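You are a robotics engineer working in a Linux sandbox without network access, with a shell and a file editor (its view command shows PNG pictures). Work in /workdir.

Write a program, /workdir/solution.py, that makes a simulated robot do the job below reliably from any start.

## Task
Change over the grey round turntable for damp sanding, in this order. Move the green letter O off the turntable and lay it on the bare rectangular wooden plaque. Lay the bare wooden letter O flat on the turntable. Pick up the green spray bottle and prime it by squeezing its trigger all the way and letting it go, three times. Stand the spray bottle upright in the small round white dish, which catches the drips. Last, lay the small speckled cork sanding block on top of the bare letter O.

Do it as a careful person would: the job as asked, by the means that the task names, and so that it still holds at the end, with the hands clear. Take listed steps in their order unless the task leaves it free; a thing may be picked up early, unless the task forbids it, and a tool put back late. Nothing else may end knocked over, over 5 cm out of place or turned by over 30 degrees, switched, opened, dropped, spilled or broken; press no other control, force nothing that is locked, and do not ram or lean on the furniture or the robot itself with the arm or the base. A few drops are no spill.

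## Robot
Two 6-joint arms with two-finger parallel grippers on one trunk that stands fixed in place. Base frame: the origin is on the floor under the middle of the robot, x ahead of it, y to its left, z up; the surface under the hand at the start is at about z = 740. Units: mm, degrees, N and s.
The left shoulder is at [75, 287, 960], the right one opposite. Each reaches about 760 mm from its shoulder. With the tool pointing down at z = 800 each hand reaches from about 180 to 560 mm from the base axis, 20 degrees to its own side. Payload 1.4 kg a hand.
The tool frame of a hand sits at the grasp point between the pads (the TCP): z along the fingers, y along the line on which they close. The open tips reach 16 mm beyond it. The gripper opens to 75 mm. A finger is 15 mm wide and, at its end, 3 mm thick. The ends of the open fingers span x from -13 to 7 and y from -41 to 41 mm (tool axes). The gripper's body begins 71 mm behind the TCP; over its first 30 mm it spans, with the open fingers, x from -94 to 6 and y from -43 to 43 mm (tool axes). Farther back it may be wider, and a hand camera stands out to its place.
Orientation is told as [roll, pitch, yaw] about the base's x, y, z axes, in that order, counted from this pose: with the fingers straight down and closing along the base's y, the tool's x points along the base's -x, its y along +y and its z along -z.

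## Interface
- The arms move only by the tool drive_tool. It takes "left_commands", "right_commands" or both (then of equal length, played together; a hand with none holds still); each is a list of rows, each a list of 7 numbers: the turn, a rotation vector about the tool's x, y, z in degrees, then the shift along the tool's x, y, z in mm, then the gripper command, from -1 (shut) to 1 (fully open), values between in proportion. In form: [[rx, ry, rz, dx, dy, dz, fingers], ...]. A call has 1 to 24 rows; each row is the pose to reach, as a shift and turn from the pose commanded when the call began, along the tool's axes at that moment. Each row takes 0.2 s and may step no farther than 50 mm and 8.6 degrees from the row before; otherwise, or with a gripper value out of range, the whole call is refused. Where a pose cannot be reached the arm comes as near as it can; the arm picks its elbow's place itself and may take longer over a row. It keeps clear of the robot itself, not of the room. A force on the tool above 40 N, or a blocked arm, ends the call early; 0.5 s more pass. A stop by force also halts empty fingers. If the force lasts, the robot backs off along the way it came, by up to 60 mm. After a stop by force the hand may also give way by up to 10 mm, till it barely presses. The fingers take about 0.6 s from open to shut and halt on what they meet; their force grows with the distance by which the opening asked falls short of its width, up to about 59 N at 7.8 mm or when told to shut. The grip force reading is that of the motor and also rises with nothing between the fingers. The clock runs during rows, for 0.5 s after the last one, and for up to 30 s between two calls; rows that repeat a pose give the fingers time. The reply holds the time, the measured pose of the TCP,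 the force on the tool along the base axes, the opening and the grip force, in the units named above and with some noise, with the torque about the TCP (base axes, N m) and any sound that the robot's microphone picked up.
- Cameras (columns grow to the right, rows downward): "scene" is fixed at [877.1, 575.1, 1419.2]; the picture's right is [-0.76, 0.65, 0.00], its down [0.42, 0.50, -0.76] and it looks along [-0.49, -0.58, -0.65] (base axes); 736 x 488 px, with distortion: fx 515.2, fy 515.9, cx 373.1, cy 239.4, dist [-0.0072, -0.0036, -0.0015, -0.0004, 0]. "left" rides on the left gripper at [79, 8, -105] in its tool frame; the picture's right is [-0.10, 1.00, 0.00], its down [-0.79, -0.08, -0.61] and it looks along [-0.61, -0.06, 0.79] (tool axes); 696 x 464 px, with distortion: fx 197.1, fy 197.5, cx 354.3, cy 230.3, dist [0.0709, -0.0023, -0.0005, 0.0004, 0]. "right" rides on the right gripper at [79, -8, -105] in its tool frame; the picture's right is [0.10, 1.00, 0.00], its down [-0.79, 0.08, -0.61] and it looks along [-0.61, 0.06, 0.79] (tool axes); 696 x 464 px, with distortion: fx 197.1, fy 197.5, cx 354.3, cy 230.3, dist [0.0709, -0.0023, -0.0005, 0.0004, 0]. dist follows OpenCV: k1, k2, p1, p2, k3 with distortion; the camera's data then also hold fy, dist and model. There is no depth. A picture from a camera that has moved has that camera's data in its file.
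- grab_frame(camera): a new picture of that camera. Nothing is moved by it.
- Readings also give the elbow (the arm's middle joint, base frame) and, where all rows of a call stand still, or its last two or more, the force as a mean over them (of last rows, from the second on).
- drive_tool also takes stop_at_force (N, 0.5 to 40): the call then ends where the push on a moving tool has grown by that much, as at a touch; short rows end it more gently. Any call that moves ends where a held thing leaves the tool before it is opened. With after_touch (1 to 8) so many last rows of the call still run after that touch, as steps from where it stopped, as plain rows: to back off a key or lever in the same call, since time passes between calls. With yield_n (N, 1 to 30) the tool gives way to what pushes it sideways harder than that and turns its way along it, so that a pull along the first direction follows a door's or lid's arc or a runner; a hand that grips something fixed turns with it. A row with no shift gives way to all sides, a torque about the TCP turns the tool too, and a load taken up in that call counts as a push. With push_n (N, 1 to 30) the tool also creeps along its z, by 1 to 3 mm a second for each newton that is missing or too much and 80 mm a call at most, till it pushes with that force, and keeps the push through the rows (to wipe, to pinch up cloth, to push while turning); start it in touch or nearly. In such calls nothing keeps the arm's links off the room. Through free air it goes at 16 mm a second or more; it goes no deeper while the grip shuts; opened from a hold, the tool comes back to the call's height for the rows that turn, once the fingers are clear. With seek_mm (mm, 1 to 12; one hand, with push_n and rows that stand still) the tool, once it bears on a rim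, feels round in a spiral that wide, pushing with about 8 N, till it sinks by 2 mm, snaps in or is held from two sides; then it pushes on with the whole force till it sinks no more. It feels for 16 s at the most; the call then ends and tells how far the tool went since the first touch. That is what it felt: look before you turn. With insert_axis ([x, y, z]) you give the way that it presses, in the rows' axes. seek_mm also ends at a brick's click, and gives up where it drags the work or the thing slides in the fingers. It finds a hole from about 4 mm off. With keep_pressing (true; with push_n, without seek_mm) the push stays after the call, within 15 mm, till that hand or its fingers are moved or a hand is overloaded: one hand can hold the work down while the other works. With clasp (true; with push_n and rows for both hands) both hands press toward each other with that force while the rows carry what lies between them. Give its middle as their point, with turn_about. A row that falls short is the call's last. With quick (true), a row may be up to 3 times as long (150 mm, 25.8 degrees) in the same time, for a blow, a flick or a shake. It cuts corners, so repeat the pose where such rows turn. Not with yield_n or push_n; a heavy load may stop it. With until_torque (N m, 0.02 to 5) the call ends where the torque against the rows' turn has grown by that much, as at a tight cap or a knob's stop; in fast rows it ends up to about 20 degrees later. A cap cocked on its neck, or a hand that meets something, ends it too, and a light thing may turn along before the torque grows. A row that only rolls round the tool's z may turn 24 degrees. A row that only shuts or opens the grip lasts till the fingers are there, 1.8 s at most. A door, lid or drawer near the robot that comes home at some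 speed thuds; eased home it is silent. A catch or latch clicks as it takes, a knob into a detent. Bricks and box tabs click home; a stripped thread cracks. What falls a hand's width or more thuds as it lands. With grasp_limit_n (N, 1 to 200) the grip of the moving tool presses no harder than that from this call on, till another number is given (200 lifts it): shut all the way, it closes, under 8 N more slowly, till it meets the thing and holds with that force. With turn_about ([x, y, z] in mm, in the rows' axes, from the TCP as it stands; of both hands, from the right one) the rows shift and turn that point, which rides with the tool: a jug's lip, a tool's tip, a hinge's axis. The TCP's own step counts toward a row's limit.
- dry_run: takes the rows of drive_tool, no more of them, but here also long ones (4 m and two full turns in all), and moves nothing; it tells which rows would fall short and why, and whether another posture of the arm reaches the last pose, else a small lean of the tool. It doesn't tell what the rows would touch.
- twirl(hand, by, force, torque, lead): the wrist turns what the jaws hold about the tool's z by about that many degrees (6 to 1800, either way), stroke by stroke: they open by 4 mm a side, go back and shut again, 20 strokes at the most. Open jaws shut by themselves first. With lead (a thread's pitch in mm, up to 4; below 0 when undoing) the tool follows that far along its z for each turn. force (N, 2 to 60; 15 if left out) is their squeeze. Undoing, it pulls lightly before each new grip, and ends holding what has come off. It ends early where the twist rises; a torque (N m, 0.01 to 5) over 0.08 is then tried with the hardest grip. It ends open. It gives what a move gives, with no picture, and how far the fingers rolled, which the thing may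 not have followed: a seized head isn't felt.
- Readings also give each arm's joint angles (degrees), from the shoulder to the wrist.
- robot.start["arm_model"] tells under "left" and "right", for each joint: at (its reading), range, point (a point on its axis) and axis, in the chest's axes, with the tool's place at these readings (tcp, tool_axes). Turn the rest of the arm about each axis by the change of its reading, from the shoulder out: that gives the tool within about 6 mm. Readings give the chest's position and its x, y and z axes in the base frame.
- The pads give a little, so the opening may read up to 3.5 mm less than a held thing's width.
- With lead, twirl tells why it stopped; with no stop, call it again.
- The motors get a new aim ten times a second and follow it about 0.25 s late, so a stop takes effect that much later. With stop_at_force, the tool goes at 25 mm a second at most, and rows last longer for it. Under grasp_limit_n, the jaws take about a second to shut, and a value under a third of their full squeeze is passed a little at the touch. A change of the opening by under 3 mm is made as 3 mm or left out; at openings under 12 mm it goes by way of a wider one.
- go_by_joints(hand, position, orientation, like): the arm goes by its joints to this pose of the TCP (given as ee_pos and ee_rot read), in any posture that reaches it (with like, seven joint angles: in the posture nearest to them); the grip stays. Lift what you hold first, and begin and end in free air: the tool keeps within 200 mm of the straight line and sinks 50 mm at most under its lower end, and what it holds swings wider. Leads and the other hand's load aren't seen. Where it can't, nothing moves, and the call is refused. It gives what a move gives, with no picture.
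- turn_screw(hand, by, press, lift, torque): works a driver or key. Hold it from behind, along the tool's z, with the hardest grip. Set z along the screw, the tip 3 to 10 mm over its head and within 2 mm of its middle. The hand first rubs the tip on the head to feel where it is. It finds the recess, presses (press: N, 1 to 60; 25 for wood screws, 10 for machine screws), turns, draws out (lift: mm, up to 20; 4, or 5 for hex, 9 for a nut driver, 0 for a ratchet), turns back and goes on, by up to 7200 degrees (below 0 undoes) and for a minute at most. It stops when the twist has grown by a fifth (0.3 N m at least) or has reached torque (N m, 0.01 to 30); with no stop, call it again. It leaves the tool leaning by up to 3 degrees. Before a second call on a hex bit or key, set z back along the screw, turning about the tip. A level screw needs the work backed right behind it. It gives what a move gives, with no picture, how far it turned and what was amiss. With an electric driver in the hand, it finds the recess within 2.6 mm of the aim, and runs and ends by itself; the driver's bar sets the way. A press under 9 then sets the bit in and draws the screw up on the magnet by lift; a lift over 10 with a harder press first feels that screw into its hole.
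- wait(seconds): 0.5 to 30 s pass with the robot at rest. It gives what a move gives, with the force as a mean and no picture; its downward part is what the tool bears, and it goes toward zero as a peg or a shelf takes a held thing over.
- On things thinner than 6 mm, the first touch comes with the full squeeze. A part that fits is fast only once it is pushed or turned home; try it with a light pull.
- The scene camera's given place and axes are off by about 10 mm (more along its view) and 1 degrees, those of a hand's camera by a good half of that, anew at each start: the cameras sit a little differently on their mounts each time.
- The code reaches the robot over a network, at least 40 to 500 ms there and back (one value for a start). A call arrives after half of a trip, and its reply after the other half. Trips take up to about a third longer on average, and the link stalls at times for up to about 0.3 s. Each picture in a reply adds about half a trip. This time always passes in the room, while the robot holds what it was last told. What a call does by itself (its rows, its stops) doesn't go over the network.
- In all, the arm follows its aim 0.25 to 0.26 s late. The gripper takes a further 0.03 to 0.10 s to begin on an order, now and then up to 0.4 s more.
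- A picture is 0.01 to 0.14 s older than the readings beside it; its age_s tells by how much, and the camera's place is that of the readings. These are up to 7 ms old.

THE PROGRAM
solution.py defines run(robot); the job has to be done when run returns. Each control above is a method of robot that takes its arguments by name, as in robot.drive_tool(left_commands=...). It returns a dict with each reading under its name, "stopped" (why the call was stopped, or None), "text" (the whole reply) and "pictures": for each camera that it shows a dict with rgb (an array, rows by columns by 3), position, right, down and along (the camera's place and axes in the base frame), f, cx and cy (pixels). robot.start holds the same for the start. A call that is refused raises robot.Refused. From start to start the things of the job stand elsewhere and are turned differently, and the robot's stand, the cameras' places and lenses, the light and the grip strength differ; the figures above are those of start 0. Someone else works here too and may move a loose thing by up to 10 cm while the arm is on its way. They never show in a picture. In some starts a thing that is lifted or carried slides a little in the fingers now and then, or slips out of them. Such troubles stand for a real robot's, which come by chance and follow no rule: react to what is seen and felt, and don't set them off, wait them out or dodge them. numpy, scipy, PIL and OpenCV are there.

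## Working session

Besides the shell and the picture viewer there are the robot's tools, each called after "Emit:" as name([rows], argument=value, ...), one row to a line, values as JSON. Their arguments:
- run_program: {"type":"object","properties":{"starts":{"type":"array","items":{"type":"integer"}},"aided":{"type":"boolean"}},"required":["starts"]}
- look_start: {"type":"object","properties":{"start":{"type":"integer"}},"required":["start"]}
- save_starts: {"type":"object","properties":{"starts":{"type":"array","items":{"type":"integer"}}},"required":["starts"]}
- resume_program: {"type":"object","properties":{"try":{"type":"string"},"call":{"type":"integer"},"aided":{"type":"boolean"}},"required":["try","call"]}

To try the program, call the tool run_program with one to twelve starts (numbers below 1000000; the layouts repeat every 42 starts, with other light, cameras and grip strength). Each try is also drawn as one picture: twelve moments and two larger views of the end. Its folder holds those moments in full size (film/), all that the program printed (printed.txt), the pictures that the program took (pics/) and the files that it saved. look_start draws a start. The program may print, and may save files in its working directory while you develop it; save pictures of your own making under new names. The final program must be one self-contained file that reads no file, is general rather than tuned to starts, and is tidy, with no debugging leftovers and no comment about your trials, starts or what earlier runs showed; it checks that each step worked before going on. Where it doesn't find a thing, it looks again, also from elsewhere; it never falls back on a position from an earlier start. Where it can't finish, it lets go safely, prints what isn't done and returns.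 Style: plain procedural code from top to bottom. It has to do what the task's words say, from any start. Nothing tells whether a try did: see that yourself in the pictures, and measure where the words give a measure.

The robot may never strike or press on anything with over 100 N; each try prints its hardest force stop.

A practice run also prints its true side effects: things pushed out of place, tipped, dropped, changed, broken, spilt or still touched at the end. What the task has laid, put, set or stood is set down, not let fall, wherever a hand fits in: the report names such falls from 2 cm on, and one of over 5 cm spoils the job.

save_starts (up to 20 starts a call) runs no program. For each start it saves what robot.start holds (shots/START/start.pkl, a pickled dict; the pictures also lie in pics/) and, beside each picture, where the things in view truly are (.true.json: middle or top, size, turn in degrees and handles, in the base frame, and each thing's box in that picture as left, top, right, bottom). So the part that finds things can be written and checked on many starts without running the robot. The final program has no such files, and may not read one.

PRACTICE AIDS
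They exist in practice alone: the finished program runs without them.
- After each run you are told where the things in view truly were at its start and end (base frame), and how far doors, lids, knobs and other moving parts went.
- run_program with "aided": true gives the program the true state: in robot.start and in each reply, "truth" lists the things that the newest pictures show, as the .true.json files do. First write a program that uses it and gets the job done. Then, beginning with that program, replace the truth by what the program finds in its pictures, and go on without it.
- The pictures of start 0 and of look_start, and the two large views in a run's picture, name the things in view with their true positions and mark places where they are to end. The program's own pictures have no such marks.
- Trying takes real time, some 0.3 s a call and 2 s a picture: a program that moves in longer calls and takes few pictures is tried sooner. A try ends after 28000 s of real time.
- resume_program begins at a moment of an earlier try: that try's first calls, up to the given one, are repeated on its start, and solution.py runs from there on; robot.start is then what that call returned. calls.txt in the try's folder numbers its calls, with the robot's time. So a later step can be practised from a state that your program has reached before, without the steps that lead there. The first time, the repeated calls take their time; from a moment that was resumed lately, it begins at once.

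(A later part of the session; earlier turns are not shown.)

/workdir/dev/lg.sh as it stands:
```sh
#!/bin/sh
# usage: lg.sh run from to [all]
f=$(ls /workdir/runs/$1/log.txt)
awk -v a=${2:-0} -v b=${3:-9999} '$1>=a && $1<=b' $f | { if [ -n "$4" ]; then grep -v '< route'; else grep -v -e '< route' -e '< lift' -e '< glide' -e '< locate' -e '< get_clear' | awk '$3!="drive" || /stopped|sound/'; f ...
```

```bash
cd /workdir; grep -n '!!' runs/068_start4038/log.txt | head -4; grep -n '!!' runs/068_start4047/log.txt | head -8; W=190 dev/lg.sh 068_start4038 150 215
```

```text
251:193 312.6 !! travel RuntimeError('the bottle slipped out of the right hand')
252:193 312.6 !! set_down RuntimeError('the bottle slipped out of the right hand')
299:238 427.6 !! locate RuntimeError('lost sight of the bottle')
343:281 560.9 !! locate RuntimeError('lost sight of the bottle')
396:415 596.5 !! pick RuntimeError('the fingers did not get down round the block')
417:429 615.8 !! pick RuntimeError('the fingers did not get down round the block')
438:443 636.9 !! pick RuntimeError('the fingers did not get down round the block')
459:457 657.2 !! pick RuntimeError('the fingers did not get down round the block')
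510:505 749.7 !! locate RuntimeError('lost sight of the block')
556:550 835.7 !! locate RuntimeError('lost sight of the block')
600:593 913.7 !! locate RuntimeError('lost sight of the block')
152 253.5 < squeeze_trigger [left] True
155 257.1 look#38 left bot | bot | (-9,-5,0) tur(-2,-3,0) bot(-1,2,2 t2/3)
155 257.1 < set_down [right, bottle, dish] False
158 268.9 < travel [left] [233.6 506.8 1050. ] h50 t20 miss [-2.5 -1.2 0.8]
160 271.9 < travel [right] [473.9 -222.1 1017.3] h-5 t37 miss [-3.4 -1.2 -2.9]
162 273.0 look#39 scene bot | tur gre bot bar dis pla blo | (-9,-5,0) tur(-2,-3,0) bot(0,1,5 t2/1)
164 274.6 look#40 scene | tur gre bot bar dis pla blo | (-9,-5,0) tur(-2,-3,0) bot(1,1,5 t2/1)
167 277.7 look#41 scene bot | tur gre bot bar dis pla blo | (-9,-5,0) tur(-2,-3,0) bot(0,0,3 t2/1)
167 277.7 < home_in [right] miss [-2.3 0.8 -4.2] 0.8deg
174 287.8 look#42 scene bot | tur gre bot bar dis pla blo | JUMP [bot] (-8,-5,0)
174 287.8 < set_down [right, bottle] True
176 289.4 look#43 scene bot | tur gre bot bar dis pla blo | (-8,-5,0)
178 291.0 look#44 scene dis bot | tur gre bot bar dis pla blo | (-8,-5,0)
178 291.0 < plan [bottle] cost 8.4 right [464.3 -231.5 952.3] h-2 t50 spot False
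180 294.7 < travel [right] [404.2 -229.8 1002. ] h-2 t50 miss [0.6 -0.7 2. ]
183 296.8 look#45 scene bot | tur gre bot bar dis pla blo | (-8,-5,0)
186 300.1 look#46 scene bot | tur gre bot bar dis pla blo | (-8,-5,0)
186 300.1 < home_in [right] miss [1.2 0.3 0.8] 0.3deg
191 308.7 look#47 scene bot | tur gre bot bar dis pla blo | (-8,-4,0) tur(-2,-3,0) bot(1,1,4 t2/1)
191 308.7 < pick [right, bottle]
193 312.6 drive r 24 [463.2 -182.7 1021.7] w 0.0 f 41.2 [0.1 0.5 -0.1] stopped in row 7 (right hand): the held thing left the tool; the comma 
193 312.6 !! travel RuntimeError(the bottle slipped out of the right hand)
193 312.6 !! set_down RuntimeError(the bottle slipped out of the right hand)
195 313.7 look#48 scene bot? | tur gre bar dis pla blo | (-8,-4,0) tur(-2,-3,0) bot(387,227,830 t95/0)
198 323.8 < travel [left] [234.1 -18.2 1029.8] h-70 t36 miss [-0.2 0.1 -1.6]
200 324.9 look#49 left bot? | tur bar blo | (-8,-4,-0) bot(387,227,831 t95/0)
202 330.7 < travel [left] [292.9 38.1 1017.8] h-53 t35 miss [-0.2 0.3 0.1]
204 331.8 look#50 left bot? | tur gre bar pla blo | (-8,-4,-0) bot(387,227,831 t95/0)
207 342.3 < travel [left] [233.6 506.8 1050. ] h50 t20 miss [-0.3 0.4 -0.6]
209 348.1 < travel [right] [233.6 -506.8 1050. ] h-50 t20 miss [2. 0.8 -2.5]
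211 349.2 look#51 scene bot? | tur gre bar dis pla blo | (-8,-4,-0) bot(387,227,831 t95/0)
214 359.6 < travel [left] [391.5 -30.3 1016.5] h-59 t35 miss [0.1 0.9 -0.4]
```

```bash
cd /workdir; n=$(grep '!!' runs/068_start4047/log.txt | head -1 | awk '{print $1}'); W=190 dev/lg.sh 068_start4047 $((n-22)) $((n+95))
```

```text
397 563.7 look#77 left bot | gre bot | (7,-4,-0)
397 563.7 < set_down [left, bottle, dish] True
399 566.0 look#78 scene dis bot | tur gre bot bar dis pla blo | (8,-4,-0)
401 567.9 look#79 scene bar blo | tur gre bot bar dis pla blo | (8,-4,-0)
401 567.9 < plan [block] cost 8.0 right [327.1 69.7 765.6] h47 t36 spot False
404 576.6 < travel [left] [233.6 506.8 1050. ] h50 t20 miss [-0.1 -0.2 -1.5]
407 586.0 < travel [right] [327.1 69.7 825.6] h47 t36 miss [-0.2 -1.5 0.6]
410 588.4 look#80 scene blo | tur gre bot bar dis pla blo | (7,-4,-0)
413 591.5 look#81 scene blo | tur gre bot bar dis pla blo | (7,-4,-0)
413 591.5 < home_in [right] miss [-0.4 -1.1 -1.5] 0.4deg
415 596.5 !! pick RuntimeError(the fingers did not get down round the block)
418 600.3 look#82 scene bot | tur gre bot bar dis pla blo | JUMP [blo] (7,-4,-0)
420 602.4 look#83 scene bar blo | tur gre bot bar dis pla blo | (7,-4,-0) dis(3,-1,-0)
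420 602.4 < plan [block] cost 10.0 right [316.4 66.2 766.1] h45 t27 spot False
422 606.6 < travel [right] [316.4 66.2 826.1] h45 t27 miss [-0.8 -1. -0.9]
424 607.8 look#84 scene blo | tur gre bot bar dis pla blo | (7,-4,-0) dis(3,-1,-0)
427 611.1 look#85 scene blo | tur gre bot bar dis pla blo | (7,-4,-0) dis(3,-1,-0)
427 611.1 < home_in [right] miss [0.1 -1.4 -1.7] 0.4deg
429 615.8 !! pick RuntimeError(the fingers did not get down round the block)
432 619.5 look#86 scene bot | tur gre bot bar dis pla blo | JUMP [blo] (7,-4,-0) dis(3,-1,0)
434 621.7 look#87 scene bar blo | tur gre bot bar dis pla blo | (7,-4,-0) dis(3,-1,0)
434 621.7 < plan [block] cost 10.0 right [352.7 115.1 765.2] h46 t36 spot False
436 628.1 < travel [right] [352.7 115.1 825.2] h46 t36 miss [-1.7 0.9 -0. ]
438 629.2 look#88 scene blo | tur gre bot bar dis pla blo | (7,-4,-0) dis(3,-1,0)
441 632.4 look#89 scene blo | tur gre bot bar dis pla blo | (7,-4,-0) dis(3,-1,0)
441 632.4 < home_in [right] miss [1.3 -1.3 0.1] 0.3deg
443 636.9 !! pick RuntimeError(the fingers did not get down round the block)
446 640.7 look#90 scene bot | tur gre bot bar dis pla blo | (7,-4,-0) blo(2,-7,0) dis(3,-1,0)
448 642.5 look#91 scene bar blo | tur gre bot bar dis pla blo | (7,-4,-0) dis(3,-1,0)
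448 642.5 < plan [block] cost 12.7 right [325.6 100. 763.7] h38 t52 spot False
450 648.8 < travel [right] [325.6 100. 823.7] h38 t52 miss [-0.8 -0.3 -1.1]
452 649.9 look#92 scene blo | tur gre bot bar dis pla blo | (7,-4,-0) dis(3,-1,0)
455 652.9 look#93 scene blo | tur gre bot bar dis pla blo | (7,-4,-0) dis(3,-1,0)
455 652.9 < home_in [right] miss [0.1 -2.1 -0.9] 0.4deg
457 657.2 !! pick RuntimeError(the fingers did not get down round the block)
460 660.8 look#94 scene bot | tur gre bot bar dis pla | (7,-4,-0) dis(3,-1,0)
462 662.9 look#95 scene bar blo? | tur gre bot bar dis pla | (7,-4,-0) dis(3,-1,0)
465 672.0 < travel [left] [309.7 346.6 1018. ] h-35 t52 miss [0.1 1.3 -0.4]
468 674.4 look#96 left blo? | tur gre bot bar dis pla | (7,-4,-0)
470 679.5 < travel [left] [283.8 339.1 1025.8] h2 t35 miss [-2. -0.1 0.1]
472 680.7 look#97 left blo? | tur gre bot bar dis | (7,-4,-0) blo(-345,-248,740 t180/1)
474 685.0 < travel [left] [233.6 506.8 1050. ] h50 t20 miss [-1.3 -0.4 -1. ]
477 695.0 < travel [right] [233.6 -506.8 1050. ] h-50 t20 miss [0.3 -0.3 -2.1]
479 696.2 look#98 scene blo? | tur gre bot bar dis pla | (7,-4,-0) blo(-345,-248,740 t180/1)
481 702.3 < travel [left] [284.1 243.1 1017.3] h-15 t33 miss [-0.2 0.7 1.8]
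483 703.4 look#99 left blo? | tur gre bar dis | (7,-4,-0) blo(-345,-248,740 t180/1)
485 711.5 < travel [left] [311.5 81.3 1018.9] h-40 t32 miss [-0.7 2.3 -0.6]
487 712.6 look#100 left blo? | tur gre bar dis pla | (8,-4,-0)
490 721.8 < travel [left] [233.6 506.8 1050. ] h50 t20 miss [0.3 0.2 -1.6]
492 723.0 look#101 scene blo? | tur gre bot bar dis pla | (7,-4,-0)
494 731.0 < travel [left] [392.3 132.1 1019.9] h-60 t37 miss [1. 0.7 -0. ]
496 732.2 look#102 left blo? | tur gre bar pla | (8,-4,-0)
498 737.6 < travel [left] [421.3 46.2 1019.6] h-44 t38 miss [-0.6 0.6 -1.9]
500 738.7 look#103 left blo? | tur gre bar pla | (8,-4,-0)
503 748.6 < travel [left] [233.6 506.8 1050. ] h50 t20 miss [-0. 0.6 -1.1]
505 749.7 look#104 scene blo? | tur gre bot bar dis pla | (8,-4,-0)
505 749.7 !! locate RuntimeError(lost sight of the block)
507 752.5 look#105 scene bot | tur gre bot bar dis pla | (7,-4,-0)
509 754.7 look#106 scene bar blo? | tur gre bot bar dis pla | (7,-4,-0)
```

```bash
cd /workdir; ls; ls src dev; cat dev/mk.sh; wc -l src/*.py; grep -n "BLIND\|blind" src/*.py
```

```text
dev
pics
runs
shots
solution.py
src
src_v1
src_v10
src_v11
src_v2
src_v3
src_v4
src_v5
src_v6
src_v7
src_v8
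src_v9
start0
tab.py
dev:
b
cam0.py
campose.pkl
ed.py
errdata.pkl
exp_blind.py
exp_seat.py
explore1.py
explore2.py
explore3.py
explore4.py
final_v10.py
final_v11.py
final_v4.py
final_v9.py
fitlog.py
kin0.py
lag.py
lg.sh
load.py
mk.sh
mont.py
mounts.pkl
p1.py
p2.py
p3.py
plan0.py
scenecams.pkl
snap.py
stats.py
t1.py
t10.py
t11.py
t12.py
t13.py
t14.py
t15.py
t16.py
t17.py
t18.py
t19.py
t2.py
t20.py
t21.py
t22.py
t23.py
t3.py
t30.py
t32.py
t4.py
t40.py
t5.py
t50.py
t51.py
t52.py
t53.py
t6.py
t60.py
t61.py
t62.py
t63.py
t64.py
t65.py
t66.py
t67.py
t68.py
t7.py
t8.py
t9.py
top.py
vis0.py
w
wrap.py

src:
a_geometry.py
b_belief.py
c_vision.py
d_plan.py
e_motion.py
f_job.py
#!/bin/sh
cd /workdir; if [ "$1" = final ]; then cat src/[a-f]_*.py > solution.py; else cat src/[a-f]_*.py dev/wrap.py > solution.py; fi; python -c "import solution" && wc -l solution.py
  273 src/a_geometry.py
  136 src/b_belief.py
  428 src/c_vision.py
  332 src/d_plan.py
  424 src/e_motion.py
  372 src/f_job.py
 1965 total
src/d_plan.py:14:BLIND = 8  # what it costs to use a hand whose camera shows nothing
src/d_plan.py:227:    return cost + ends[1] + BLIND * (hand in world["blind"])
src/d_plan.py:332:    return total.min((1, 2)) + 5 * BLIND * (OTHER[holder] in world["blind"]), poses[place], SQUEEZES[squeeze]
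src/e_motion.py:279:    return study(world, take_picture(world, "scene" if camera in world["blind"] else camera), wanted)
src/e_motion.py:293:    if hand in world["blind"]:
src/e_motion.py:371:    world["blind"] = set(SIDE) - set(hands)
src/e_motion.py:372:    views[:] = [view for view in views if view["camera"] not in world["blind"]]
src/f_job.py:343:             "passed": set(), "blind": set(), "taken at": {}, "attempts": 0, "strokes": 0, "bottle aside": False,
```

```bash
cd /workdir; cat src/d_plan.py
```

```text
# ---------------------------------------------------------------- clearance
# For planning, a hand is a set of balls in its tool frame: x, y, z, radius and the gap it likes.

HAND_BALLS = ([(88, y, -126, 14, 25) for y in (-7, 7)] + [(55, 0, -127, 10, 25), (20, 0, -127, 12, 25)]
              + [(-44, 0, z, 32, 30) for z in (-125, -160, -195)] + [(-78, 0, -118, 20, 25)]
              + [(x, y, -82, 24, 25) for x in (-12, -45, -78) for y in (-27, 27)])
FINGER_BALLS = [(-8, 12, -50, 15, 15), (-40, 12, -52, 15, 15), (-70, 12, -58, 15, 15), (-3, 6, -25, 9, 10),
                (-28, 6, -26, 9, 10), (1, 3, -6, 5, 7), (-15, 3, -4, 5, 7), (2, 2, 11, 4, 6), (-5, 2, 7, 4, 6)]
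ARM_BALLS = [(0.6, 40), (1, 48), (1.25, 42), (1.5, 40), (1.75, 40), (2, 42), (2.5, 42), (3, 42), (3.7, 38)]
HOVER = 60
REGRASP = 6
BLIND = 8  # what it costs to use a hand whose camera shows nothing
LOADS = {name: cloud(name, 22) for name in THINGS}


def balls(belief, hand, angles, opening):
    """The middles, radii and wanted gaps of the balls that stand for a hand and its arm."""
    T, joints = true_arm(belief, hand, angles)
    fingers = [(x, side * (y + opening / 2), *others) for x, y, *others in FINGER_BALLS for side in (-1, 1)]
    own = np.array(HAND_BALLS + fingers)
    along, radii = np.array(ARM_BALLS).T
    shares = np.maximum(0, 1 - np.abs(along[:, None] - np.arange(5)))
    return (np.concatenate([apply(T, own[:, :3]), shares @ joints], -2),
            np.r_[own[:, 3], radii], np.r_[own[:, 4], np.full(len(radii), 35)])


def obstacles(world, *ignored):
    belief = world["belief"]
    return [("stand", np.eye(4))] + [(name, T) for name, T in belief["place"].items()
                                     if name not in ignored and not belief["holder"][name]]


def other_arm(world, hand):
    other = OTHER[hand]
    load = [(name, thing_pose(world, name)) for name in THINGS if name == held(world, other)]
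    return arm_solids(world["belief"], other, world["angles"][other], world["width"][other]) + load


def clutter_gap(world, points):
    """How far points are from what else stands on the table, taken as the taller the farther out it is."""
    top = TABLE + 36 + 190 * ramp(charted(world["outside"], points), 240, 560)
    return corner_distance(charted(world["clutter gap"], points), points[..., 2] - top)


def arm_gaps(world, hand, angles, opening, solids):
    """For each ball its gap to known things, table and own arm, its gap to other things, and the gap it likes."""
    points, radii, wanted = balls(world["belief"], hand, angles, opening)
    known = np.minimum(distance(solids, points, 85), points[..., 2] - TABLE)
    count = len(HAND_BALLS)
    shoulder, upper_arm = np.array([60, 300 * SIDE[hand], 900]), points[..., -len(ARM_BALLS), None, :]
    for own in (shoulder, shoulder + 60 * UP, (shoulder + 2 * upper_arm) / 3, upper_arm):
        known[..., :count] = np.minimum(known[..., :count], norm(points[..., :count, :] - own, axis=-1) - 45)
    return known - radii, clutter_gap(world, points) - radii, wanted


def posture_cost(world, hand, poses, opening, solids, way=HOVER * UP):
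    """What it costs in reach and clearance to bring a tool to each pose from a way off; inf if it can't."""
    flat = poses.reshape(-1, 4, 4)
    way = np.broadcast_to(way, poses.shape[:-2] + (3,)).reshape(-1, 3)
    cost = np.zeros(len(flat))
    for share in (0, 1):
        live = np.flatnonzero(np.isfinite(cost))
        angles, margin = readings_for(world["belief"], hand, pose(share * way[live]) @ flat[live])
        strain = 6 * ramp(margin, 22, 2) ** 2 + 16 * ramp(margin, 10, 2) + 5 * ramp(angles[:, 0], 50, 90) ** 2
        cost[live] = np.maximum(cost[live], np.where(margin > 2, strain, np.inf))
        live, angles = live[margin > 2], angles[margin > 2]
        for part_of in np.array_split(np.arange(len(live)), 1 + len(live) // 3000):
            known, other, wanted = arm_gaps(world, hand, angles[part_of], opening, solids)
            tight = 10 * ramp(known, wanted, 2) ** 2 + 30 * ramp(known, 0.5 * wanted, 0) ** 2 * (wanted > 20)
            tight = np.where(known > 1.5, tight, np.inf).max(-1, initial=0)
            tight += 12 * (ramp(other, 0.6 * wanted, -6) ** 2).max(-1, initial=0)
            cost[live[part_of]] += tight * (1 - 0.6 * share)
    return cost.reshape(poses.shape[:-2])


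def holding_cost(world, hand, poses, grasps, *conditions):
    """The posture cost of each grasp of a thing in each of some poses, reckoned a few grasps at a time."""
    batches = np.array_split(grasps, 1 + len(grasps) * len(poses) // 30000)
    return np.concatenate([posture_cost(world, hand, poses @ batch[:, None], *conditions) for batch in batches])


def resting_cost(world, name, poses, solids, wanted):
    """What it costs in clearance to lower a thing to each pose."""
    points = apply(poses, LOADS[name])
    known = np.min([distance(solids, points + height * UP, wanted).min(-1) for height in (2, 25, 50)], 0)
    other = clutter_gap(world, points).min(-1)
    return np.where(known > 2, 12 * ramp(known, wanted, 0) ** 2, np.inf) + 14 * ramp(other, 0.6 * wanted, -8) ** 2


# ---------------------------------------------------------------- grasps and goals

def pinch(point, heading, tilt, depth):
    """The tool pose that sinks the pads to a depth round a point of a top face, and their length there."""
    T = pointing([0, 0, 0], heading, tilt)
    pad = apply(T, PAD)
    sunk = pad[:, 2] < pad[:, 2].min() + depth
    forwards = np.array([np.cos(np.radians(heading)), np.sin(np.radians(heading)), 0])
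    span = pad[sunk] @ forwards
    return pose(point - forwards * (span.min() + span.max()) / 2 - (pad[:, 2].min() + depth) * UP) @ T, np.ptp(span)


PAD = np.array([(x, 0, z + 1) for z in np.arange(-45, 14.5) for x in (6, np.interp(z, *np.array(FINGER).T[:2]))])
TILTS = (-15, 0, 15, 27, 36, 42, 47, 52, 56, 60, 64)


def letter_grasps():
    """Across the wall of an O, with one finger in its hole.

    At a straight wall the hand may lean back from the O to reach farther. In a bend, fingers that
    come in flat are apt to twist it.
    """
    holds = (21, 0, 0), (15, 0, 1.5), (18, 11, 5), (15, 21, 9)
    for end, heading, tilt, (depth, lean, cost) in product((0, 180), (90, 270), TILTS, holds):
        half = pose([0, 0, 0], turn("z", end))
        T, length = pinch([0, 0, depth / 2], heading, tilt, depth)
        cost += 1.5 * ramp(abs(tilt - 20), 20, 45)
        for y in (-16, -8, 0, 8, 16):
            if length < 60 - 2 * abs(y):
                yield half @ pose([37, y, 31 - depth / 2], turn("y", lean)) @ T, cost + (y / 16) ** 2
        for angle in range(18, 180, 18):
            if length < 26 and not lean:
                in_bend = half @ pose([0, 21, 0], turn("z", angle)) @ pose([37, 0, 31 - depth / 2])
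                yield in_bend @ T, cost + 12 + 13 * ramp(tilt, 27, 56)


def block_grasps():
    """Across the block's width, best near its middle."""
    for x, heading, tilt, (depth, cost) in product((-25, -12, 0, 12, 25), (0, 180), TILTS, ((20, 0), (14, 1.5))):
        yield pinch([x, 0, 30], heading, tilt, depth)[0], (x / 18) ** 2 + cost + ramp(abs(tilt - 20), 20, 45)


def bottle_grasps():
    """Across the head, which leaves the trigger and the collar free for the other hand."""
    for x, heading, tilt in product((-14, -2, 10), (0, 180), range(-10, 76, 5)):
        yield pinch([x, 0, 223], heading, tilt, 25)[0], ((x + 2) / 10) ** 2 + 2 * ramp(abs(tilt - 30), 15, 45)


def neck_grasps():
    """Across the neck of a fallen bottle from a broad side, in the ways that keep clear of its head and shoulder."""
    for side, askew, (tilt, roll) in product((90, -90), (-24, -12, 0, 12, 24), ((50, 180), (63, 180), (76, 180),
                                                                                (90, 180), (96, 0), (108, 0))):
        if abs(askew) < 20 or tilt not in (50, 96):
            yield pointing([0, 0, 148], side + askew, tilt, roll) @ pose([4, 0, -2]), (askew / 12) ** 2


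def gather(grasps):
    return tuple(np.array(column) for column in zip(*grasps))


GRASPS = {"green O": gather(letter_grasps()), "bare O": gather(letter_grasps()), "block": gather(block_grasps()),
          "bottle": gather(bottle_grasps()), "neck": gather(neck_grasps())}
WIDTHS = {"green O": 36, "bare O": 36, "block": 62, "bottle": 26}
OPENINGS = {"green O": 64, "bare O": 64, "block": 75, "bottle": 70, "neck": 52}


def taken_as(world, name):
    """The kind of grasp that a thing needs: its own, or for a bottle that has fallen over, that of the neck."""
    return "neck" if name == "bottle" and lean_of(thing_pose(world, name)) > 45 else name


def squared(grasps):
    """What grasps become when the closing pads have turned the thing's upright sides flat against them."""
    closing = grasps[..., :3, 1]
    righting = Rotation.from_rotvec(np.cross(closing, unit(closing * [1, 1, 0])))
    return pose(grasps[..., :3, 3], righting.as_matrix() @ grasps[..., :3, :3])


def goals(world, name, target, fine=False):
    """The poses in which a thing may be laid on its target, with what each costs.

    Far away, few are in reach. There an O may be laid at the plaque's near end, to be pushed on later.
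    """
    base = world["belief"]["place"][target]
    base = pose(world["aim off"][name]) @ level(base, base[2, 3])
    step = 5 if fine or np.hypot(base[0, 3] - 60, abs(base[1, 3]) - 300) > 690 else 10
    if target == "plaque":
        along, across = np.arange(-60, 61, 12 * step / 10), np.arange(-39, 40, 3)
    else:
        along = across = {"turntable": [-30, -15, 0, 15, 30], "bare O": [-10, 0, 10], "dish": [0]}[target]
    x, y, heading = np.meshgrid(along, across, np.arange(0, 360, step), indexing="ij")
    rotations = turn("z", heading.ravel()).reshape(x.shape + (3, 3))
    poses = base @ pose(np.stack([x, y, 0 * x + TOPS[target]], -1), rotations)
    cost = {"plaque": 7, "bare O": 1}.get(target, 0) * ramp(np.abs(heading % 180 - 90), 0, 45)
    if target == "plaque":
        steady = corner_distance(np.abs(x) - 36, np.abs(y) - 15) < 25
        cost += np.where(steady, np.minimum(x ** 2 / 100, 4 + np.abs(x) / 5) + y ** 2 / 100, np.inf)
    else:
        cost += (x ** 2 + y ** 2) / (200 if target == "turntable" else 40)
    solids = obstacles(world, name, target, *CARRIERS.get(target, ()))
    cost += [resting_cost(world, name, row, solids, 10) for row in poses]
    keep = np.isfinite(cost) & (np.argsort(np.argsort(cost, 1), 1) < 3) & (cost < cost.min() + 25)
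    return poses[keep], cost[keep] - cost.min()


def free_spots(world, name):
    """Poses near the job's things at which a thing can be put down for a while, with their costs."""
    step, margin, headings = (6, 200, np.arange(0, 360, 30)) if name == "bottle" else (7, 60, np.arange(0, 180, 22.5))
    places = FIELD[::step, ::step][world["outside"][::step, ::step] < margin] + TABLE * UP
    here = thing_pose(world, name)[None, :3, 3] * [1, 1, 0]
    places = np.vstack([places, here + ground(world["belief"], name, here) * UP])
    places = places[charted(world["off table"], places) < -25]
    poses = pose(places[:, None], turn("z", headings))
    cost = resting_cost(world, name, poses, obstacles(world, name), 30) + 6 * ramp(poses[..., 0, 3], 260, 200)
    cost += 2 * ramp(charted(world["off table"], places), -55, -25)[:, None]
    if name == "green O" and places[-1, 2] > TABLE + 40:
        cost[-1] = 0
    return poses[cost < 6], cost[cost < 6]


def spots_out_of_the_way(world, name):
    """Free spots for a thing, which cost the more the nearer they are to the arms' ways to the other things."""
    poses, cost = free_spots(world, name)
    ways = np.array([(1 - share) * np.array([60, 300 * side]) + share * thing_pose(world, other)[:2, 3]
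                     for side in SIDE.values() for other in ("turntable", "plaque", "bare O")
                     for share in (0.5, 0.65, 0.8, 1)])
    cost = cost + 20 * ramp(norm(poses[:, None, :2, 3] - ways, axis=-1).min(1), 230, 60)
    cost = cost + 5 * ramp(norm(poses[:, :2, 3] - thing_pose(world, "dish")[:2, 3], axis=1), 180, 100)
    cheapest = np.argsort(cost)[:400]
    return poses[cheapest], cost[cheapest]


def laying_cost(world, hand, name, grasps, ends):
    """What it costs to lay a thing down in each of some poses, for each grasp."""
    cost = holding_cost(world, hand, ends[0], grasps, OPENINGS[name] - 10, obstacles(world, name))
    return cost + ends[1] + BLIND * (hand in world["blind"])


def cheapest_laying(world, name, ends):
    """The onward cost for a plan whose end is one of some poses."""
    return lambda hand, grasps: laying_cost(world, hand, name, grasps, ends).min(1, initial=np.inf)


def plan(world, name, onward_cost):
    """The cheapest way to take a thing for its next use, at once or by way of a free spot.

    onward_cost(hand, grasps) tells what that use costs. Returns the whole cost, the hand, its grasp
    and the spot to go to first, if any.
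    """
    now, solids, kind = world["belief"]["place"][name], obstacles(world, name), taken_as(world, name)
    (grasps, grasp_cost), opening = GRASPS[kind], OPENINGS[kind]
    holds = squared(grasps)
    distrust = sum(8 * ramp(np.max(apart(grasps, failed), 0), 25, 0) for failed in world["failed grasps"][name])
    taking = {hand: grasp_cost + distrust + posture_cost(world, hand, now @ grasps, opening, solids) for hand in SIDE}
    options = [(np.inf, None, None, None)]
    for hand in SIDE:
        able = np.flatnonzero(taking[hand] < taking[hand].min() + 40)
        if len(able):
            total = taking[hand][able] + onward_cost(hand, holds[able])
            options.append((total.min(), hand, grasps[able[total.argmin()]], None))
    spots, spot_cost = free_spots(world, name)
    if min(option[0] for option in options) > REGRASP + 4 and len(spots):
        onwards = np.full(len(spots), np.inf)
        for hand in SIDE:
            using = grasp_cost + onward_cost(hand, holds)
            able = np.argsort(using)[:60]
            total = holding_cost(world, hand, spots, grasps[able], opening, solids).T + using[able]
            onwards = np.minimum(onwards, total.min(1))
        useful = np.argsort(onwards + spot_cost)[:150]
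        for hand in SIDE:
            able = np.argsort(taking[hand])[:200]
            total = holding_cost(world, hand, spots[useful], holds[able], opening, solids).T + taking[hand][able]
            total += (onwards + spot_cost)[useful, None] + REGRASP
            spot, grasp = np.unravel_index(total.argmin(), total.shape)
            options.append((total.min(), hand, grasps[able[grasp]], spots[useful[spot]]))
    return min(options, key=lambda option: option[0])


def best_push(world, name, target):
    """The push with shut fingertips that best brings an O to its target's middle: what it gains and the hand.

    Then, in the O's frame, the tool's first and last pose and the pose that the O gets.
    """
    course, askew, tilt, length = np.array(list(product(range(0, 360, 12), range(-40, 41, 20), TILTS[3:-1],
                                                        range(18, 49, 6)))).T
    T, ahead = thing_pose(world, name), turn("z", course)[..., 0]
    wall = 65 - side_distance(SHAPES[name][0]["rows"], -65 * ahead)
    touch = pointing(21 * UP - (wall[:, None] + 12) * ahead, course + askew, tilt)
    pushed = pose(length[:, None] * ahead)
    first, last = pose(-20 * ahead) @ touch, pushed @ touch
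    before, after = ((inv(thing_pose(world, target)) @ U)[..., :2, 3] ** 2 @ [1, 2] for U in (T, T @ pushed))
    gain = (before - after) / 50 - np.abs(askew) / 20
    gain -= resting_cost(world, name, T @ pushed, obstacles(world, name, target), 10)
    gains = {hand: gain - posture_cost(world, hand, T @ first, 0, obstacles(world))
             - posture_cost(world, hand, T @ last, 0, obstacles(world, name), 10 * UP) for hand in SIDE}
    hand = max(SIDE, key=lambda arm: gains[arm].max())
    best = gains[hand].argmax()
    return gains[hand][best], hand, first[best], last[best], pushed[best]


def bottle_in_the_way(world, name, target):
    """Whether it is the bottle that makes a thing hard to bring to its target."""
    def cost(case):
        return plan(case, name, cheapest_laying(case, name, goals(case, name, target)))[0]

    usual = cost(world)
    return usual > 19 and usual > cost({**world, "belief": without(world["belief"], "bottle")}) + 8


# The squeezing hand comes from the side, with one finger before the trigger and one behind the collar.
SQUEEZES = np.array([pointing([-15.5, 0, height], heading, tilt, roll) @ pose([0, 0, 4]) for heading in (90, -90)
                     for height, tilt, roll in ((150, 90, 0), (152.5, 96, 0), (155, 102, 0), (163, 60, 180),
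                                                (164, 70, 180), (165, 80, 180), (166, 90, 180))])
OPEN_HAND = np.concatenate([apply(T, cloud(shape, 8)) for shape, T in
                            finger_solids(np.eye(4), 75) + finger_solids(np.eye(4), 48) + [("palm", np.eye(4))]])
RUN_IN = 70


def priming_options(world, holder, grasps):
    """For each grasp of the bottle: the least cost of priming, the bottle's pose and the other hand's squeeze."""
    solids = obstacles(world, "bottle")
    places = FIELD[::12, ::12][world["outside"][::12, ::12] < 300]
    places = places[(np.abs(places[:, 0] - 420) < 200) & (np.abs(places[:, 1]) < 330)]
    places = (places[:, None] + np.outer(TABLE + np.array([55, 95, 135]), UP)).reshape(-1, 3)
    poses = pose(places[:, None], turn("z", np.arange(0, 360, 15))).reshape(-1, 4, 4)
    load, middle = apply(poses, LOADS["bottle"]), poses[:, :3, 3]
    below = middle * [1, 1, 0] + (TABLE + 10) * UP
    cost = (12 * ramp(np.minimum(distance(solids, load), clutter_gap(world, load)).min(1), 40, 10) ** 2
            + 3 * ramp(np.minimum(distance(solids, below, 100), clutter_gap(world, below)), 100, 0)
            + (middle[:, 2] - TABLE) / 25 + np.maximum(charted(world["outside"], middle), 0) / 40 + poses[:, 0, 0] - 1)
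    poses, cost = poses[cost < 14], cost[cost < 14]
    tools = poses[:, None] @ SQUEEZES
    cost = cost[:, None] + posture_cost(world, OTHER[holder], tools, 75, solids, -RUN_IN * tools[..., :3, 2])
    keep = np.argsort(cost.min(1))[:500]
    poses, cost = poses[keep], cost[keep]
    holding = holding_cost(world, holder, poses, grasps, WIDTHS["bottle"], solids, 10 * UP)
    gaps = np.array([distance(finger_solids(grasp, WIDTHS["bottle"]) + [("palm", grasp), ("camera", grasp)],
                              apply(SQUEEZES, OPEN_HAND), 30).min(1) for grasp in grasps])
    total = cost + holding[..., None] + np.where(gaps > 4, 12 * ramp(gaps, 25, 0) ** 2, np.inf)[:, None]
    place, squeeze = np.unravel_index(total.reshape(len(grasps), -1).argmin(1), cost.shape)
    return total.min((1, 2)) + 5 * BLIND * (OTHER[holder] in world["blind"]), poses[place], SQUEEZES[squeeze]
```

```bash
cd /workdir; cat src/f_job.py
```

```text
# ---------------------------------------------------------------- taking and laying

STROKES = 3
PULLED = 38, 54  # the opening across the collar and a trigger that is pulled all the way


def home_in(world, hand, target, way, tolerance, names, cameras):
    """Brings a tool in line with target(), which each picture makes surer, and a short way before it."""
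    for count in range(6):
        glide(world, hand, pose(way) @ target())
        for camera in cameras * (count % 2 == 0):
            look(world, camera, names)
        T, now = target(), tool_pose(world, hand)
        miss = norm(np.cross(T[:3, 3] - now[:3, 3], unit(way)))
        if miss < tolerance * (1 + 0.2 * count) and apart(T, now)[1] < 2 + 0.4 * count:
            return
        if miss > 35:
            break
    raise RuntimeError(f"the {hand} hand did not come in line with the {names[-1]}")


def pick(world, hand, name, grasp):
    """Grips a thing and lifts it. The hand comes from above, or along its fingers to see more of a tall thing."""
    park(world, OTHER[hand])
    planned, opening = thing_pose(world, name), OPENINGS[taken_as(world, name)]
    way = -1.3 * (planned @ grasp)[:3, 2]
    if name != "bottle" or posture_cost(world, hand, planned @ grasp, 75, obstacles(world, name), HOVER * way) > 12:
        way = UP
    travel(world, hand, pose(HOVER * way) @ planned @ grasp)
    set_fingers(world, hand, opening)
    if name not in look(world, hand, [name]):
        look(world, "scene", [name])
    if lost(world, name) or np.max(apart(planned, thing_pose(world, name))) > 16:
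        raise RuntimeError(f"the {name} is not where it was")
    world["failed grasps"][name].append(grasp)
    home_in(world, hand, lambda: thing_pose(world, name) @ grasp, 35 * way, 3, [name], [hand])
    world["touched"].add(name)
    if feel(world, hand, thing_pose(world, name) @ grasp) > 7:
        raise RuntimeError(f"the fingers did not get down round the {name}")
    set_fingers(world, hand, 0)
    if not -7 < world["width"][hand] - WIDTHS[name] < 12:
        set_fingers(world, hand, opening)
        raise RuntimeError(f"the fingers missed the {name}")
    world["taken at"][hand], world["attempts"] = tool_pose(world, hand), 0
    hold = inv(squared(inv(thing_pose(world, name)) @ tool_pose(world, hand)))
    world["belief"] = with_thing(world["belief"], name, hold, GRIPPED, hand)
    lift(world, hand, 2 * HOVER if by_the_neck(world, hand) else HOVER - 10)
    world["failed grasps"][name].pop()
    look(world, "scene" if name == "bottle" else hand, [name])


def best_end(world, hand, name, ends, inertia):
    """Of some poses for a held thing, the one that suits the way it is held, or None.

    Where reach is short it may come down a little aslant, and pivots level between the pads.
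    """
    grasp, now = inv(world["belief"]["place"][name]), thing_pose(world, name)
    change = norm(ends[0][:, :2, 3] - now[:2, 3], axis=1) + 2 * apart(ends[0], now)[1]
    slants = np.array([0, -3, 3] if name == "bottle" else [0, -4, 4, -8, 8])
    poses = ends[0] @ twist(np.outer(slants, [0, 0, 0, *grasp[:3, 1]]))[:, None]
    cost = np.concatenate([laying_cost(world, hand, name, grasp[None], (slanted, ends[1])) for slanted in poses])
    cost = cost + inertia * change + np.abs(slants)[:, None]
    return poses.reshape(-1, 4, 4)[cost.argmin()] if np.isfinite(cost.min(initial=np.inf)) else None


def set_down(world, hand, name, ends, target=None):
    """Lays a held thing in one of the poses that ends() gives. Returns False if none is in reach.

    On a free spot, a flat thing that has slid round in the fingers may touch down early with one end.
    """
    world["attempts"] += 1
    slack = {"dish": 4, None: 7 if name == "bottle" else 12 * world["attempts"]}.get(target, 7)
    names = [name, target] if target else [name]
    cameras = ["scene", OTHER[hand]] if target == "dish" else ["scene" if name == "bottle" else hand]

    def base():
        return thing_pose(world, target) if target else np.eye(4)

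    for count in range(4):
        end = best_end(world, hand, name, ends(), 0.03 if count else 0.002)
        if end is None:
            return False
        if count and np.max(apart(raised(end, HOVER), thing_pose(world, name))) < 22:
            break
        park(world, OTHER[hand])
        travel(world, hand, raised(end, HOVER) @ inv(world["belief"]["place"][name]))
        look(world, cameras[0], names)
        locate(world, *names[1:])
    if target == "dish":
        watch_bottle(world, OTHER[hand])
    end = inv(base()) @ end

    def tool_goal():
        return base() @ end @ inv(world["belief"]["place"][name])

    for height, tolerance in {"dish": [(33, 2.5), (11, 1.5)], "plaque": [(45, 2.5)]}.get(target, [(33, 4)]):
        home_in(world, hand, tool_goal, height * UP, tolerance, names, cameras)
    if feel(world, hand, raised(tool_goal(), 3)) < (6 if target == "dish" else 14):
        glide(world, hand, raised(tool_goal(), -13), 3, easing=True)
    if target == "dish":
        look(world, OTHER[hand], names)
    floor = (base() @ end)[2, 3]
    if apply(thing_pose(world, name), LOADS[name])[:, 2].min() > floor + slack:
        raise RuntimeError(f"the {name} met something before it was down")
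    if thing_pose(world, name)[2, 3] < floor - 9:
        world["off table"] = np.maximum(world["off table"], 60 - norm(FIELD[..., :2] - (base() @ end)[:2, 3], axis=-1))
        raise RuntimeError(f"the {name} found no rest")
    let_go(world, hand, level(thing_pose(world, name), floor))
    return True


def let_go(world, hand, T=None):
    """Takes the strain out of the arm, so that it does not spring, then opens the fingers and draws them away."""
    name, under_head = held(world, hand), by_the_neck(world, hand)
    count_as_put_down(world, name, T)
    drive(world, hand, [forward(hand, world["angles"][hand])[0]] * 2)
    set_fingers(world, hand, min(75, world["width"][hand] + (40 if name == "bottle" and not under_head else 20)))
    tool = tool_pose(world, hand)
    glide(world, hand, tool @ pose(-HOVER * UP) if under_head else raised(tool, HOVER))
    look(world, hand, [name])


def put_back(world, hand):
    """Sets a held thing down where it was taken, the way it is held, and distrusts that grasp."""
    name = held(world, hand)
    world["failed grasps"][name].append(inv(world["belief"]["place"][name]))
    travel(world, hand, raised(world["taken at"][hand], HOVER))
    feel(world, hand, world["taken at"][hand])
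    glide(world, hand, raised(tool_pose(world, hand), -8), 3, easing=True)
    let_go(world, hand)


def put_aside(world, hand, name, spot=None):
    """Sets a held thing on a free spot: the one given, else the nearest, else the one it came from."""
    def ends():
        poses, cost = free_spots(world, name)
        return poses, cost + np.max(apart(poses, thing_pose(world, name) if spot is None else spot), 0) / 10

    if not set_down(world, hand, name, ends):
        put_back(world, hand)


def put_down_all(world, but=None):
    for hand in SIDE:
        if held(world, hand) not in (None, but):
            put_aside(world, hand, held(world, hand))


def take(world, name, onward_cost):
    """Picks a thing up in a way that suits its next use, after shifting it if need be. Returns the hand."""
    for _ in range(3):
        _, hand, grasp, spot = plan(world, name, onward_cost)
        if hand is None:
            break
        pick(world, hand, name, grasp)
        if spot is None:
            return hand
        put_aside(world, hand, name, spot)
        locate(world, name)
    raise RuntimeError(f"no grasp of the {name} will do")


def stand_bottle(world, find_spots):
    """Stands the bottle on the best of some spots."""
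    locate(world, "bottle")
    spots = find_spots(world, "bottle")
    hand = take(world, "bottle", cheapest_laying(world, "bottle", spots))
    put_aside(world, hand, "bottle", best_end(world, hand, "bottle", spots, 0.002))
    locate(world, "bottle")


def right_bottle(world):
    """Stands the bottle up again if it has fallen over, which a hand's camera has to bear out."""
    if "bottle" not in world["touched"] or any(world["belief"]["holder"].values()):
        return
    locate(world, "bottle")
    if taken_as(world, "bottle") == "neck":
        middle = thing_pose(world, "bottle") @ pose(120 * UP)
        study(world, go_and_see(world, SIDE, nearness([middle], 70))[0], ["bottle"])
    if taken_as(world, "bottle") == "neck":
        stand_bottle(world, free_spots)


def push_on(world, name, target):
    """Pushes an O that had to be laid well short of its target's middle farther on."""
    gain, hand, first, last, pushed = best_push(world, name, target)
    if gain < 10:
        return
    park(world, OTHER[hand])
    set_fingers(world, hand, 0)
    travel(world, hand, raised(thing_pose(world, name) @ first, HOVER))
    home_in(world, hand, lambda: thing_pose(world, name) @ first, 35 * UP, 3, [name], [hand])
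    T = thing_pose(world, name)
    if feel(world, hand, T @ first) < 7 and feel(world, hand, T @ last) < 12:
        count_as_put_down(world, name, T @ pushed)
    glide(world, hand, T @ first)
    glide(world, hand, raised(T @ first, HOVER))
    set_fingers(world, hand, 75)
    look(world, hand, [name])
    locate(world, target, name)


def rests_on(world, name, target):
    """Whether a thing has been laid on its target, not let fall there, and lies well.

    The lean allowed grows a little with many tries, and so that a thing once passed is left alone.
    """
    if world["belief"]["holder"][name] or not world["layings"][name]:
        return False
    lean, T = lean_of(thing_pose(world, name)), inv(thing_pose(world, target)) @ thing_pose(world, name)
    room = {"plaque": (70, 45), "turntable": (55, 55), "dish": (12, 12), "bare O": (28, 35)}[target]
    upright = lean < max(5, 2 + 1.5 * world["layings"][name]) + 2.5 * (name in world["passed"])
    return upright and abs(T[2, 3] - TOPS[target]) < 7 and (np.abs(T[:2, 3]) < room).all()


def bring(world, name, target):
    """Lays a thing on its target, unless it lies well there already, and sees that it stays.

    A hold with which that has failed twice is given up for a new one.
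    """
    put_down_all(world, but=name if world["attempts"] < 2 else None)
    hand = world["belief"]["holder"][name]
    if not hand:
        locate(world, target, name)
        if rests_on(world, name, target):
            return
        if not (world["strokes"] or world["bottle aside"]) and bottle_in_the_way(world, name, target):
            stand_bottle(world, spots_out_of_the_way)
            world["bottle aside"] = True
        hand = take(world, name, cheapest_laying(world, name, goals(world, name, target)))
    if not set_down(world, hand, name, lambda: goals(world, name, target, fine=True), target):
        put_aside(world, hand, name)
        raise RuntimeError(f"the {name} has to be held in another way")
    world["layings"][name] += 1
    locate(world, target, name)
    if target == "plaque" and rests_on(world, name, target):
        push_on(world, name, target)
    if not rests_on(world, name, target):
        world["aim off"][name] += 25 * thing_pose(world, name)[:3, 2] * [1, 1, 0]  # it leans away from what it rides on
        raise RuntimeError(f"the {name} does not rest well on the {target}")
    world["passed"].add(name)


# ---------------------------------------------------------------- priming

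def squeeze_trigger(world, hand):
    """Pulls the trigger and lets it go. Tells whether it went all the way and came back."""
    widths = []
    for opening in (0, 75):
        world["opening"][hand] = opening
        drive(world, hand, [world["aim"][hand]] * 6)
        widths.append(world["width"][hand])
    return PULLED[0] < widths[0] < PULLED[1] and widths[1] > 70


def prime(world):
    """One hand holds the bottle up by its head while the other works the trigger."""
    holder = world["belief"]["holder"]["bottle"]
    if not holder:
        locate(world, "dish", "bottle")
        standing = cheapest_laying(world, "bottle", goals(world, "bottle", "dish"))
        holder = take(world, "bottle", lambda arm, grasps: (priming_options(world, arm, grasps)[0]
                                                            + np.minimum(standing(arm, grasps), REGRASP + 2)))
    hand, grasp = OTHER[holder], inv(world["belief"]["place"]["bottle"])
    cost, place, squeeze = (column[0] for column in priming_options(world, holder, grasp[None]))
    if not np.isfinite(cost):
        put_aside(world, holder, "bottle")
        raise RuntimeError("the bottle has to be held in another way")
    park(world, hand)
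    travel(world, holder, place @ grasp)
    look(world, "scene", ["bottle"])

    def tool_goal():
        return thing_pose(world, "bottle") @ squeeze

    set_fingers(world, hand, 75)
    travel(world, hand, tool_goal() @ pose([0, 0, -RUN_IN]))
    look(world, hand, ["bottle"])
    try:
        home_in(world, hand, tool_goal, -42 * tool_goal()[:3, 2], 2.5, ["bottle"], [hand])
        while world["strokes"] < STROKES:
            if feel(world, hand, tool_goal()) > 7:
                raise RuntimeError("the fingers did not get round the trigger")
            if not squeeze_trigger(world, hand):
                raise RuntimeError("the trigger was not pulled all the way")
            world["strokes"] += 1
    finally:
        set_fingers(world, hand, 75)
        glide(world, hand, tool_pose(world, hand) @ pose([0, 0, -RUN_IN]))
    look(world, hand, ["bottle"])


# ---------------------------------------------------------------- the job

def get_clear(world):
    """After trouble: fingers let go of what they grip by mistake, and a hand that is low among the things comes up."""
    for hand in SIDE:
        if not held(world, hand) and world["width"][hand] > world["opening"][hand] + 5:
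            set_fingers(world, hand, min(75, world["width"][hand] + 24))
        gap = path_cost(world, hand, forward(hand, world["angles"][hand][None])[0])[1]
        if tool_pose(world, hand)[2, 3] < HIGH and gap < 15:
            lift(world, hand, 45)


def persist(world, tries, step, *arguments):
    """Tries a step until it works, and tells whether it did."""
    for count in range(tries):
        try:
            if count:
                get_clear(world)
                right_bottle(world)
            step(world, *arguments)
            return True
        except (RuntimeError, ValueError, world["robot"].Refused) as trouble:
            print("Trouble:", trouble)
    return False


def rest(world):
    """Sets down whatever is held, where it came from if nothing else works, and takes both hands clear."""
    persist(world, 2, put_down_all)
    for hand in SIDE:
        if held(world, hand):
            put_back(world, hand)
        park(world, hand)


def check_all(world):
    """With the hands out of the way, sees that everything is still in its place, and puts it back if not."""
    rest(world)
    for name, target in PLACES.items():
        bring(world, name, target)


def first_world(robot):
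    """All that the program keeps: the belief, the arms' readings and commands, maps, and what has been done."""
    aims = {hand: read_pose(robot.start, hand) for hand in SIDE}
    pictures = robot.start["pictures"]
    world = {"robot": robot, "belief": first_belief(), "angles": {}, "width": {}, "aim": aims,
             "opening": dict.fromkeys(SIDE, 75), "parked": set(), "touched": set(), "dropped": set(),
             "passed": set(), "blind": set(), "taken at": {}, "attempts": 0, "strokes": 0, "bottle aside": False,
             "aim off": {name: np.zeros(3) for name in THINGS},
             "mount": {hand: inv(aims[hand]) @ picture_pose(pictures[hand]) for hand in SIDE},
             "layings": dict.fromkeys(THINGS, 0), "credit": dict.fromkeys(THINGS, 0),
             "witnesses": {name: set() for name in THINGS},
             "failed grasps": {name: [] for name in THINGS}, "dice": np.random.default_rng(0),
             **dict.fromkeys(("clutter gap", "outside", "off table"), np.zeros(FIELD.shape[:2]))}
    note(world, robot.start)
    world["views"] = [prepare(world, camera, pictures[camera]) for camera in ("scene", *SIDE)]
    world["last angles"] = dict(world["angles"])
    return world


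PLACES = {"green O": "plaque", "bare O": "turntable", "bottle": "dish", "block": "bare O"}
STEPS = [("find the things", survey),
         ("lay the green O on the plaque", bring, "green O", "plaque"),
         ("lay the bare O on the turntable", bring, "bare O", "turntable"),
         ("prime the bottle", prime),
         ("stand the bottle in the dish", bring, "bottle", "dish"),
         ("lay the block on the bare O", bring, "block", "bare O"),
         ("check that all of it holds", check_all)]


def run(robot):
    world = first_world(robot)
    todo = list(STEPS)
    while todo and persist(world, 7, *todo[0][1:]):
        todo.pop(0)
    persist(world, 3, rest)
    print("Not done: " + "; ".join(step[0] for step in todo) if todo else "The turntable is changed over.")
```

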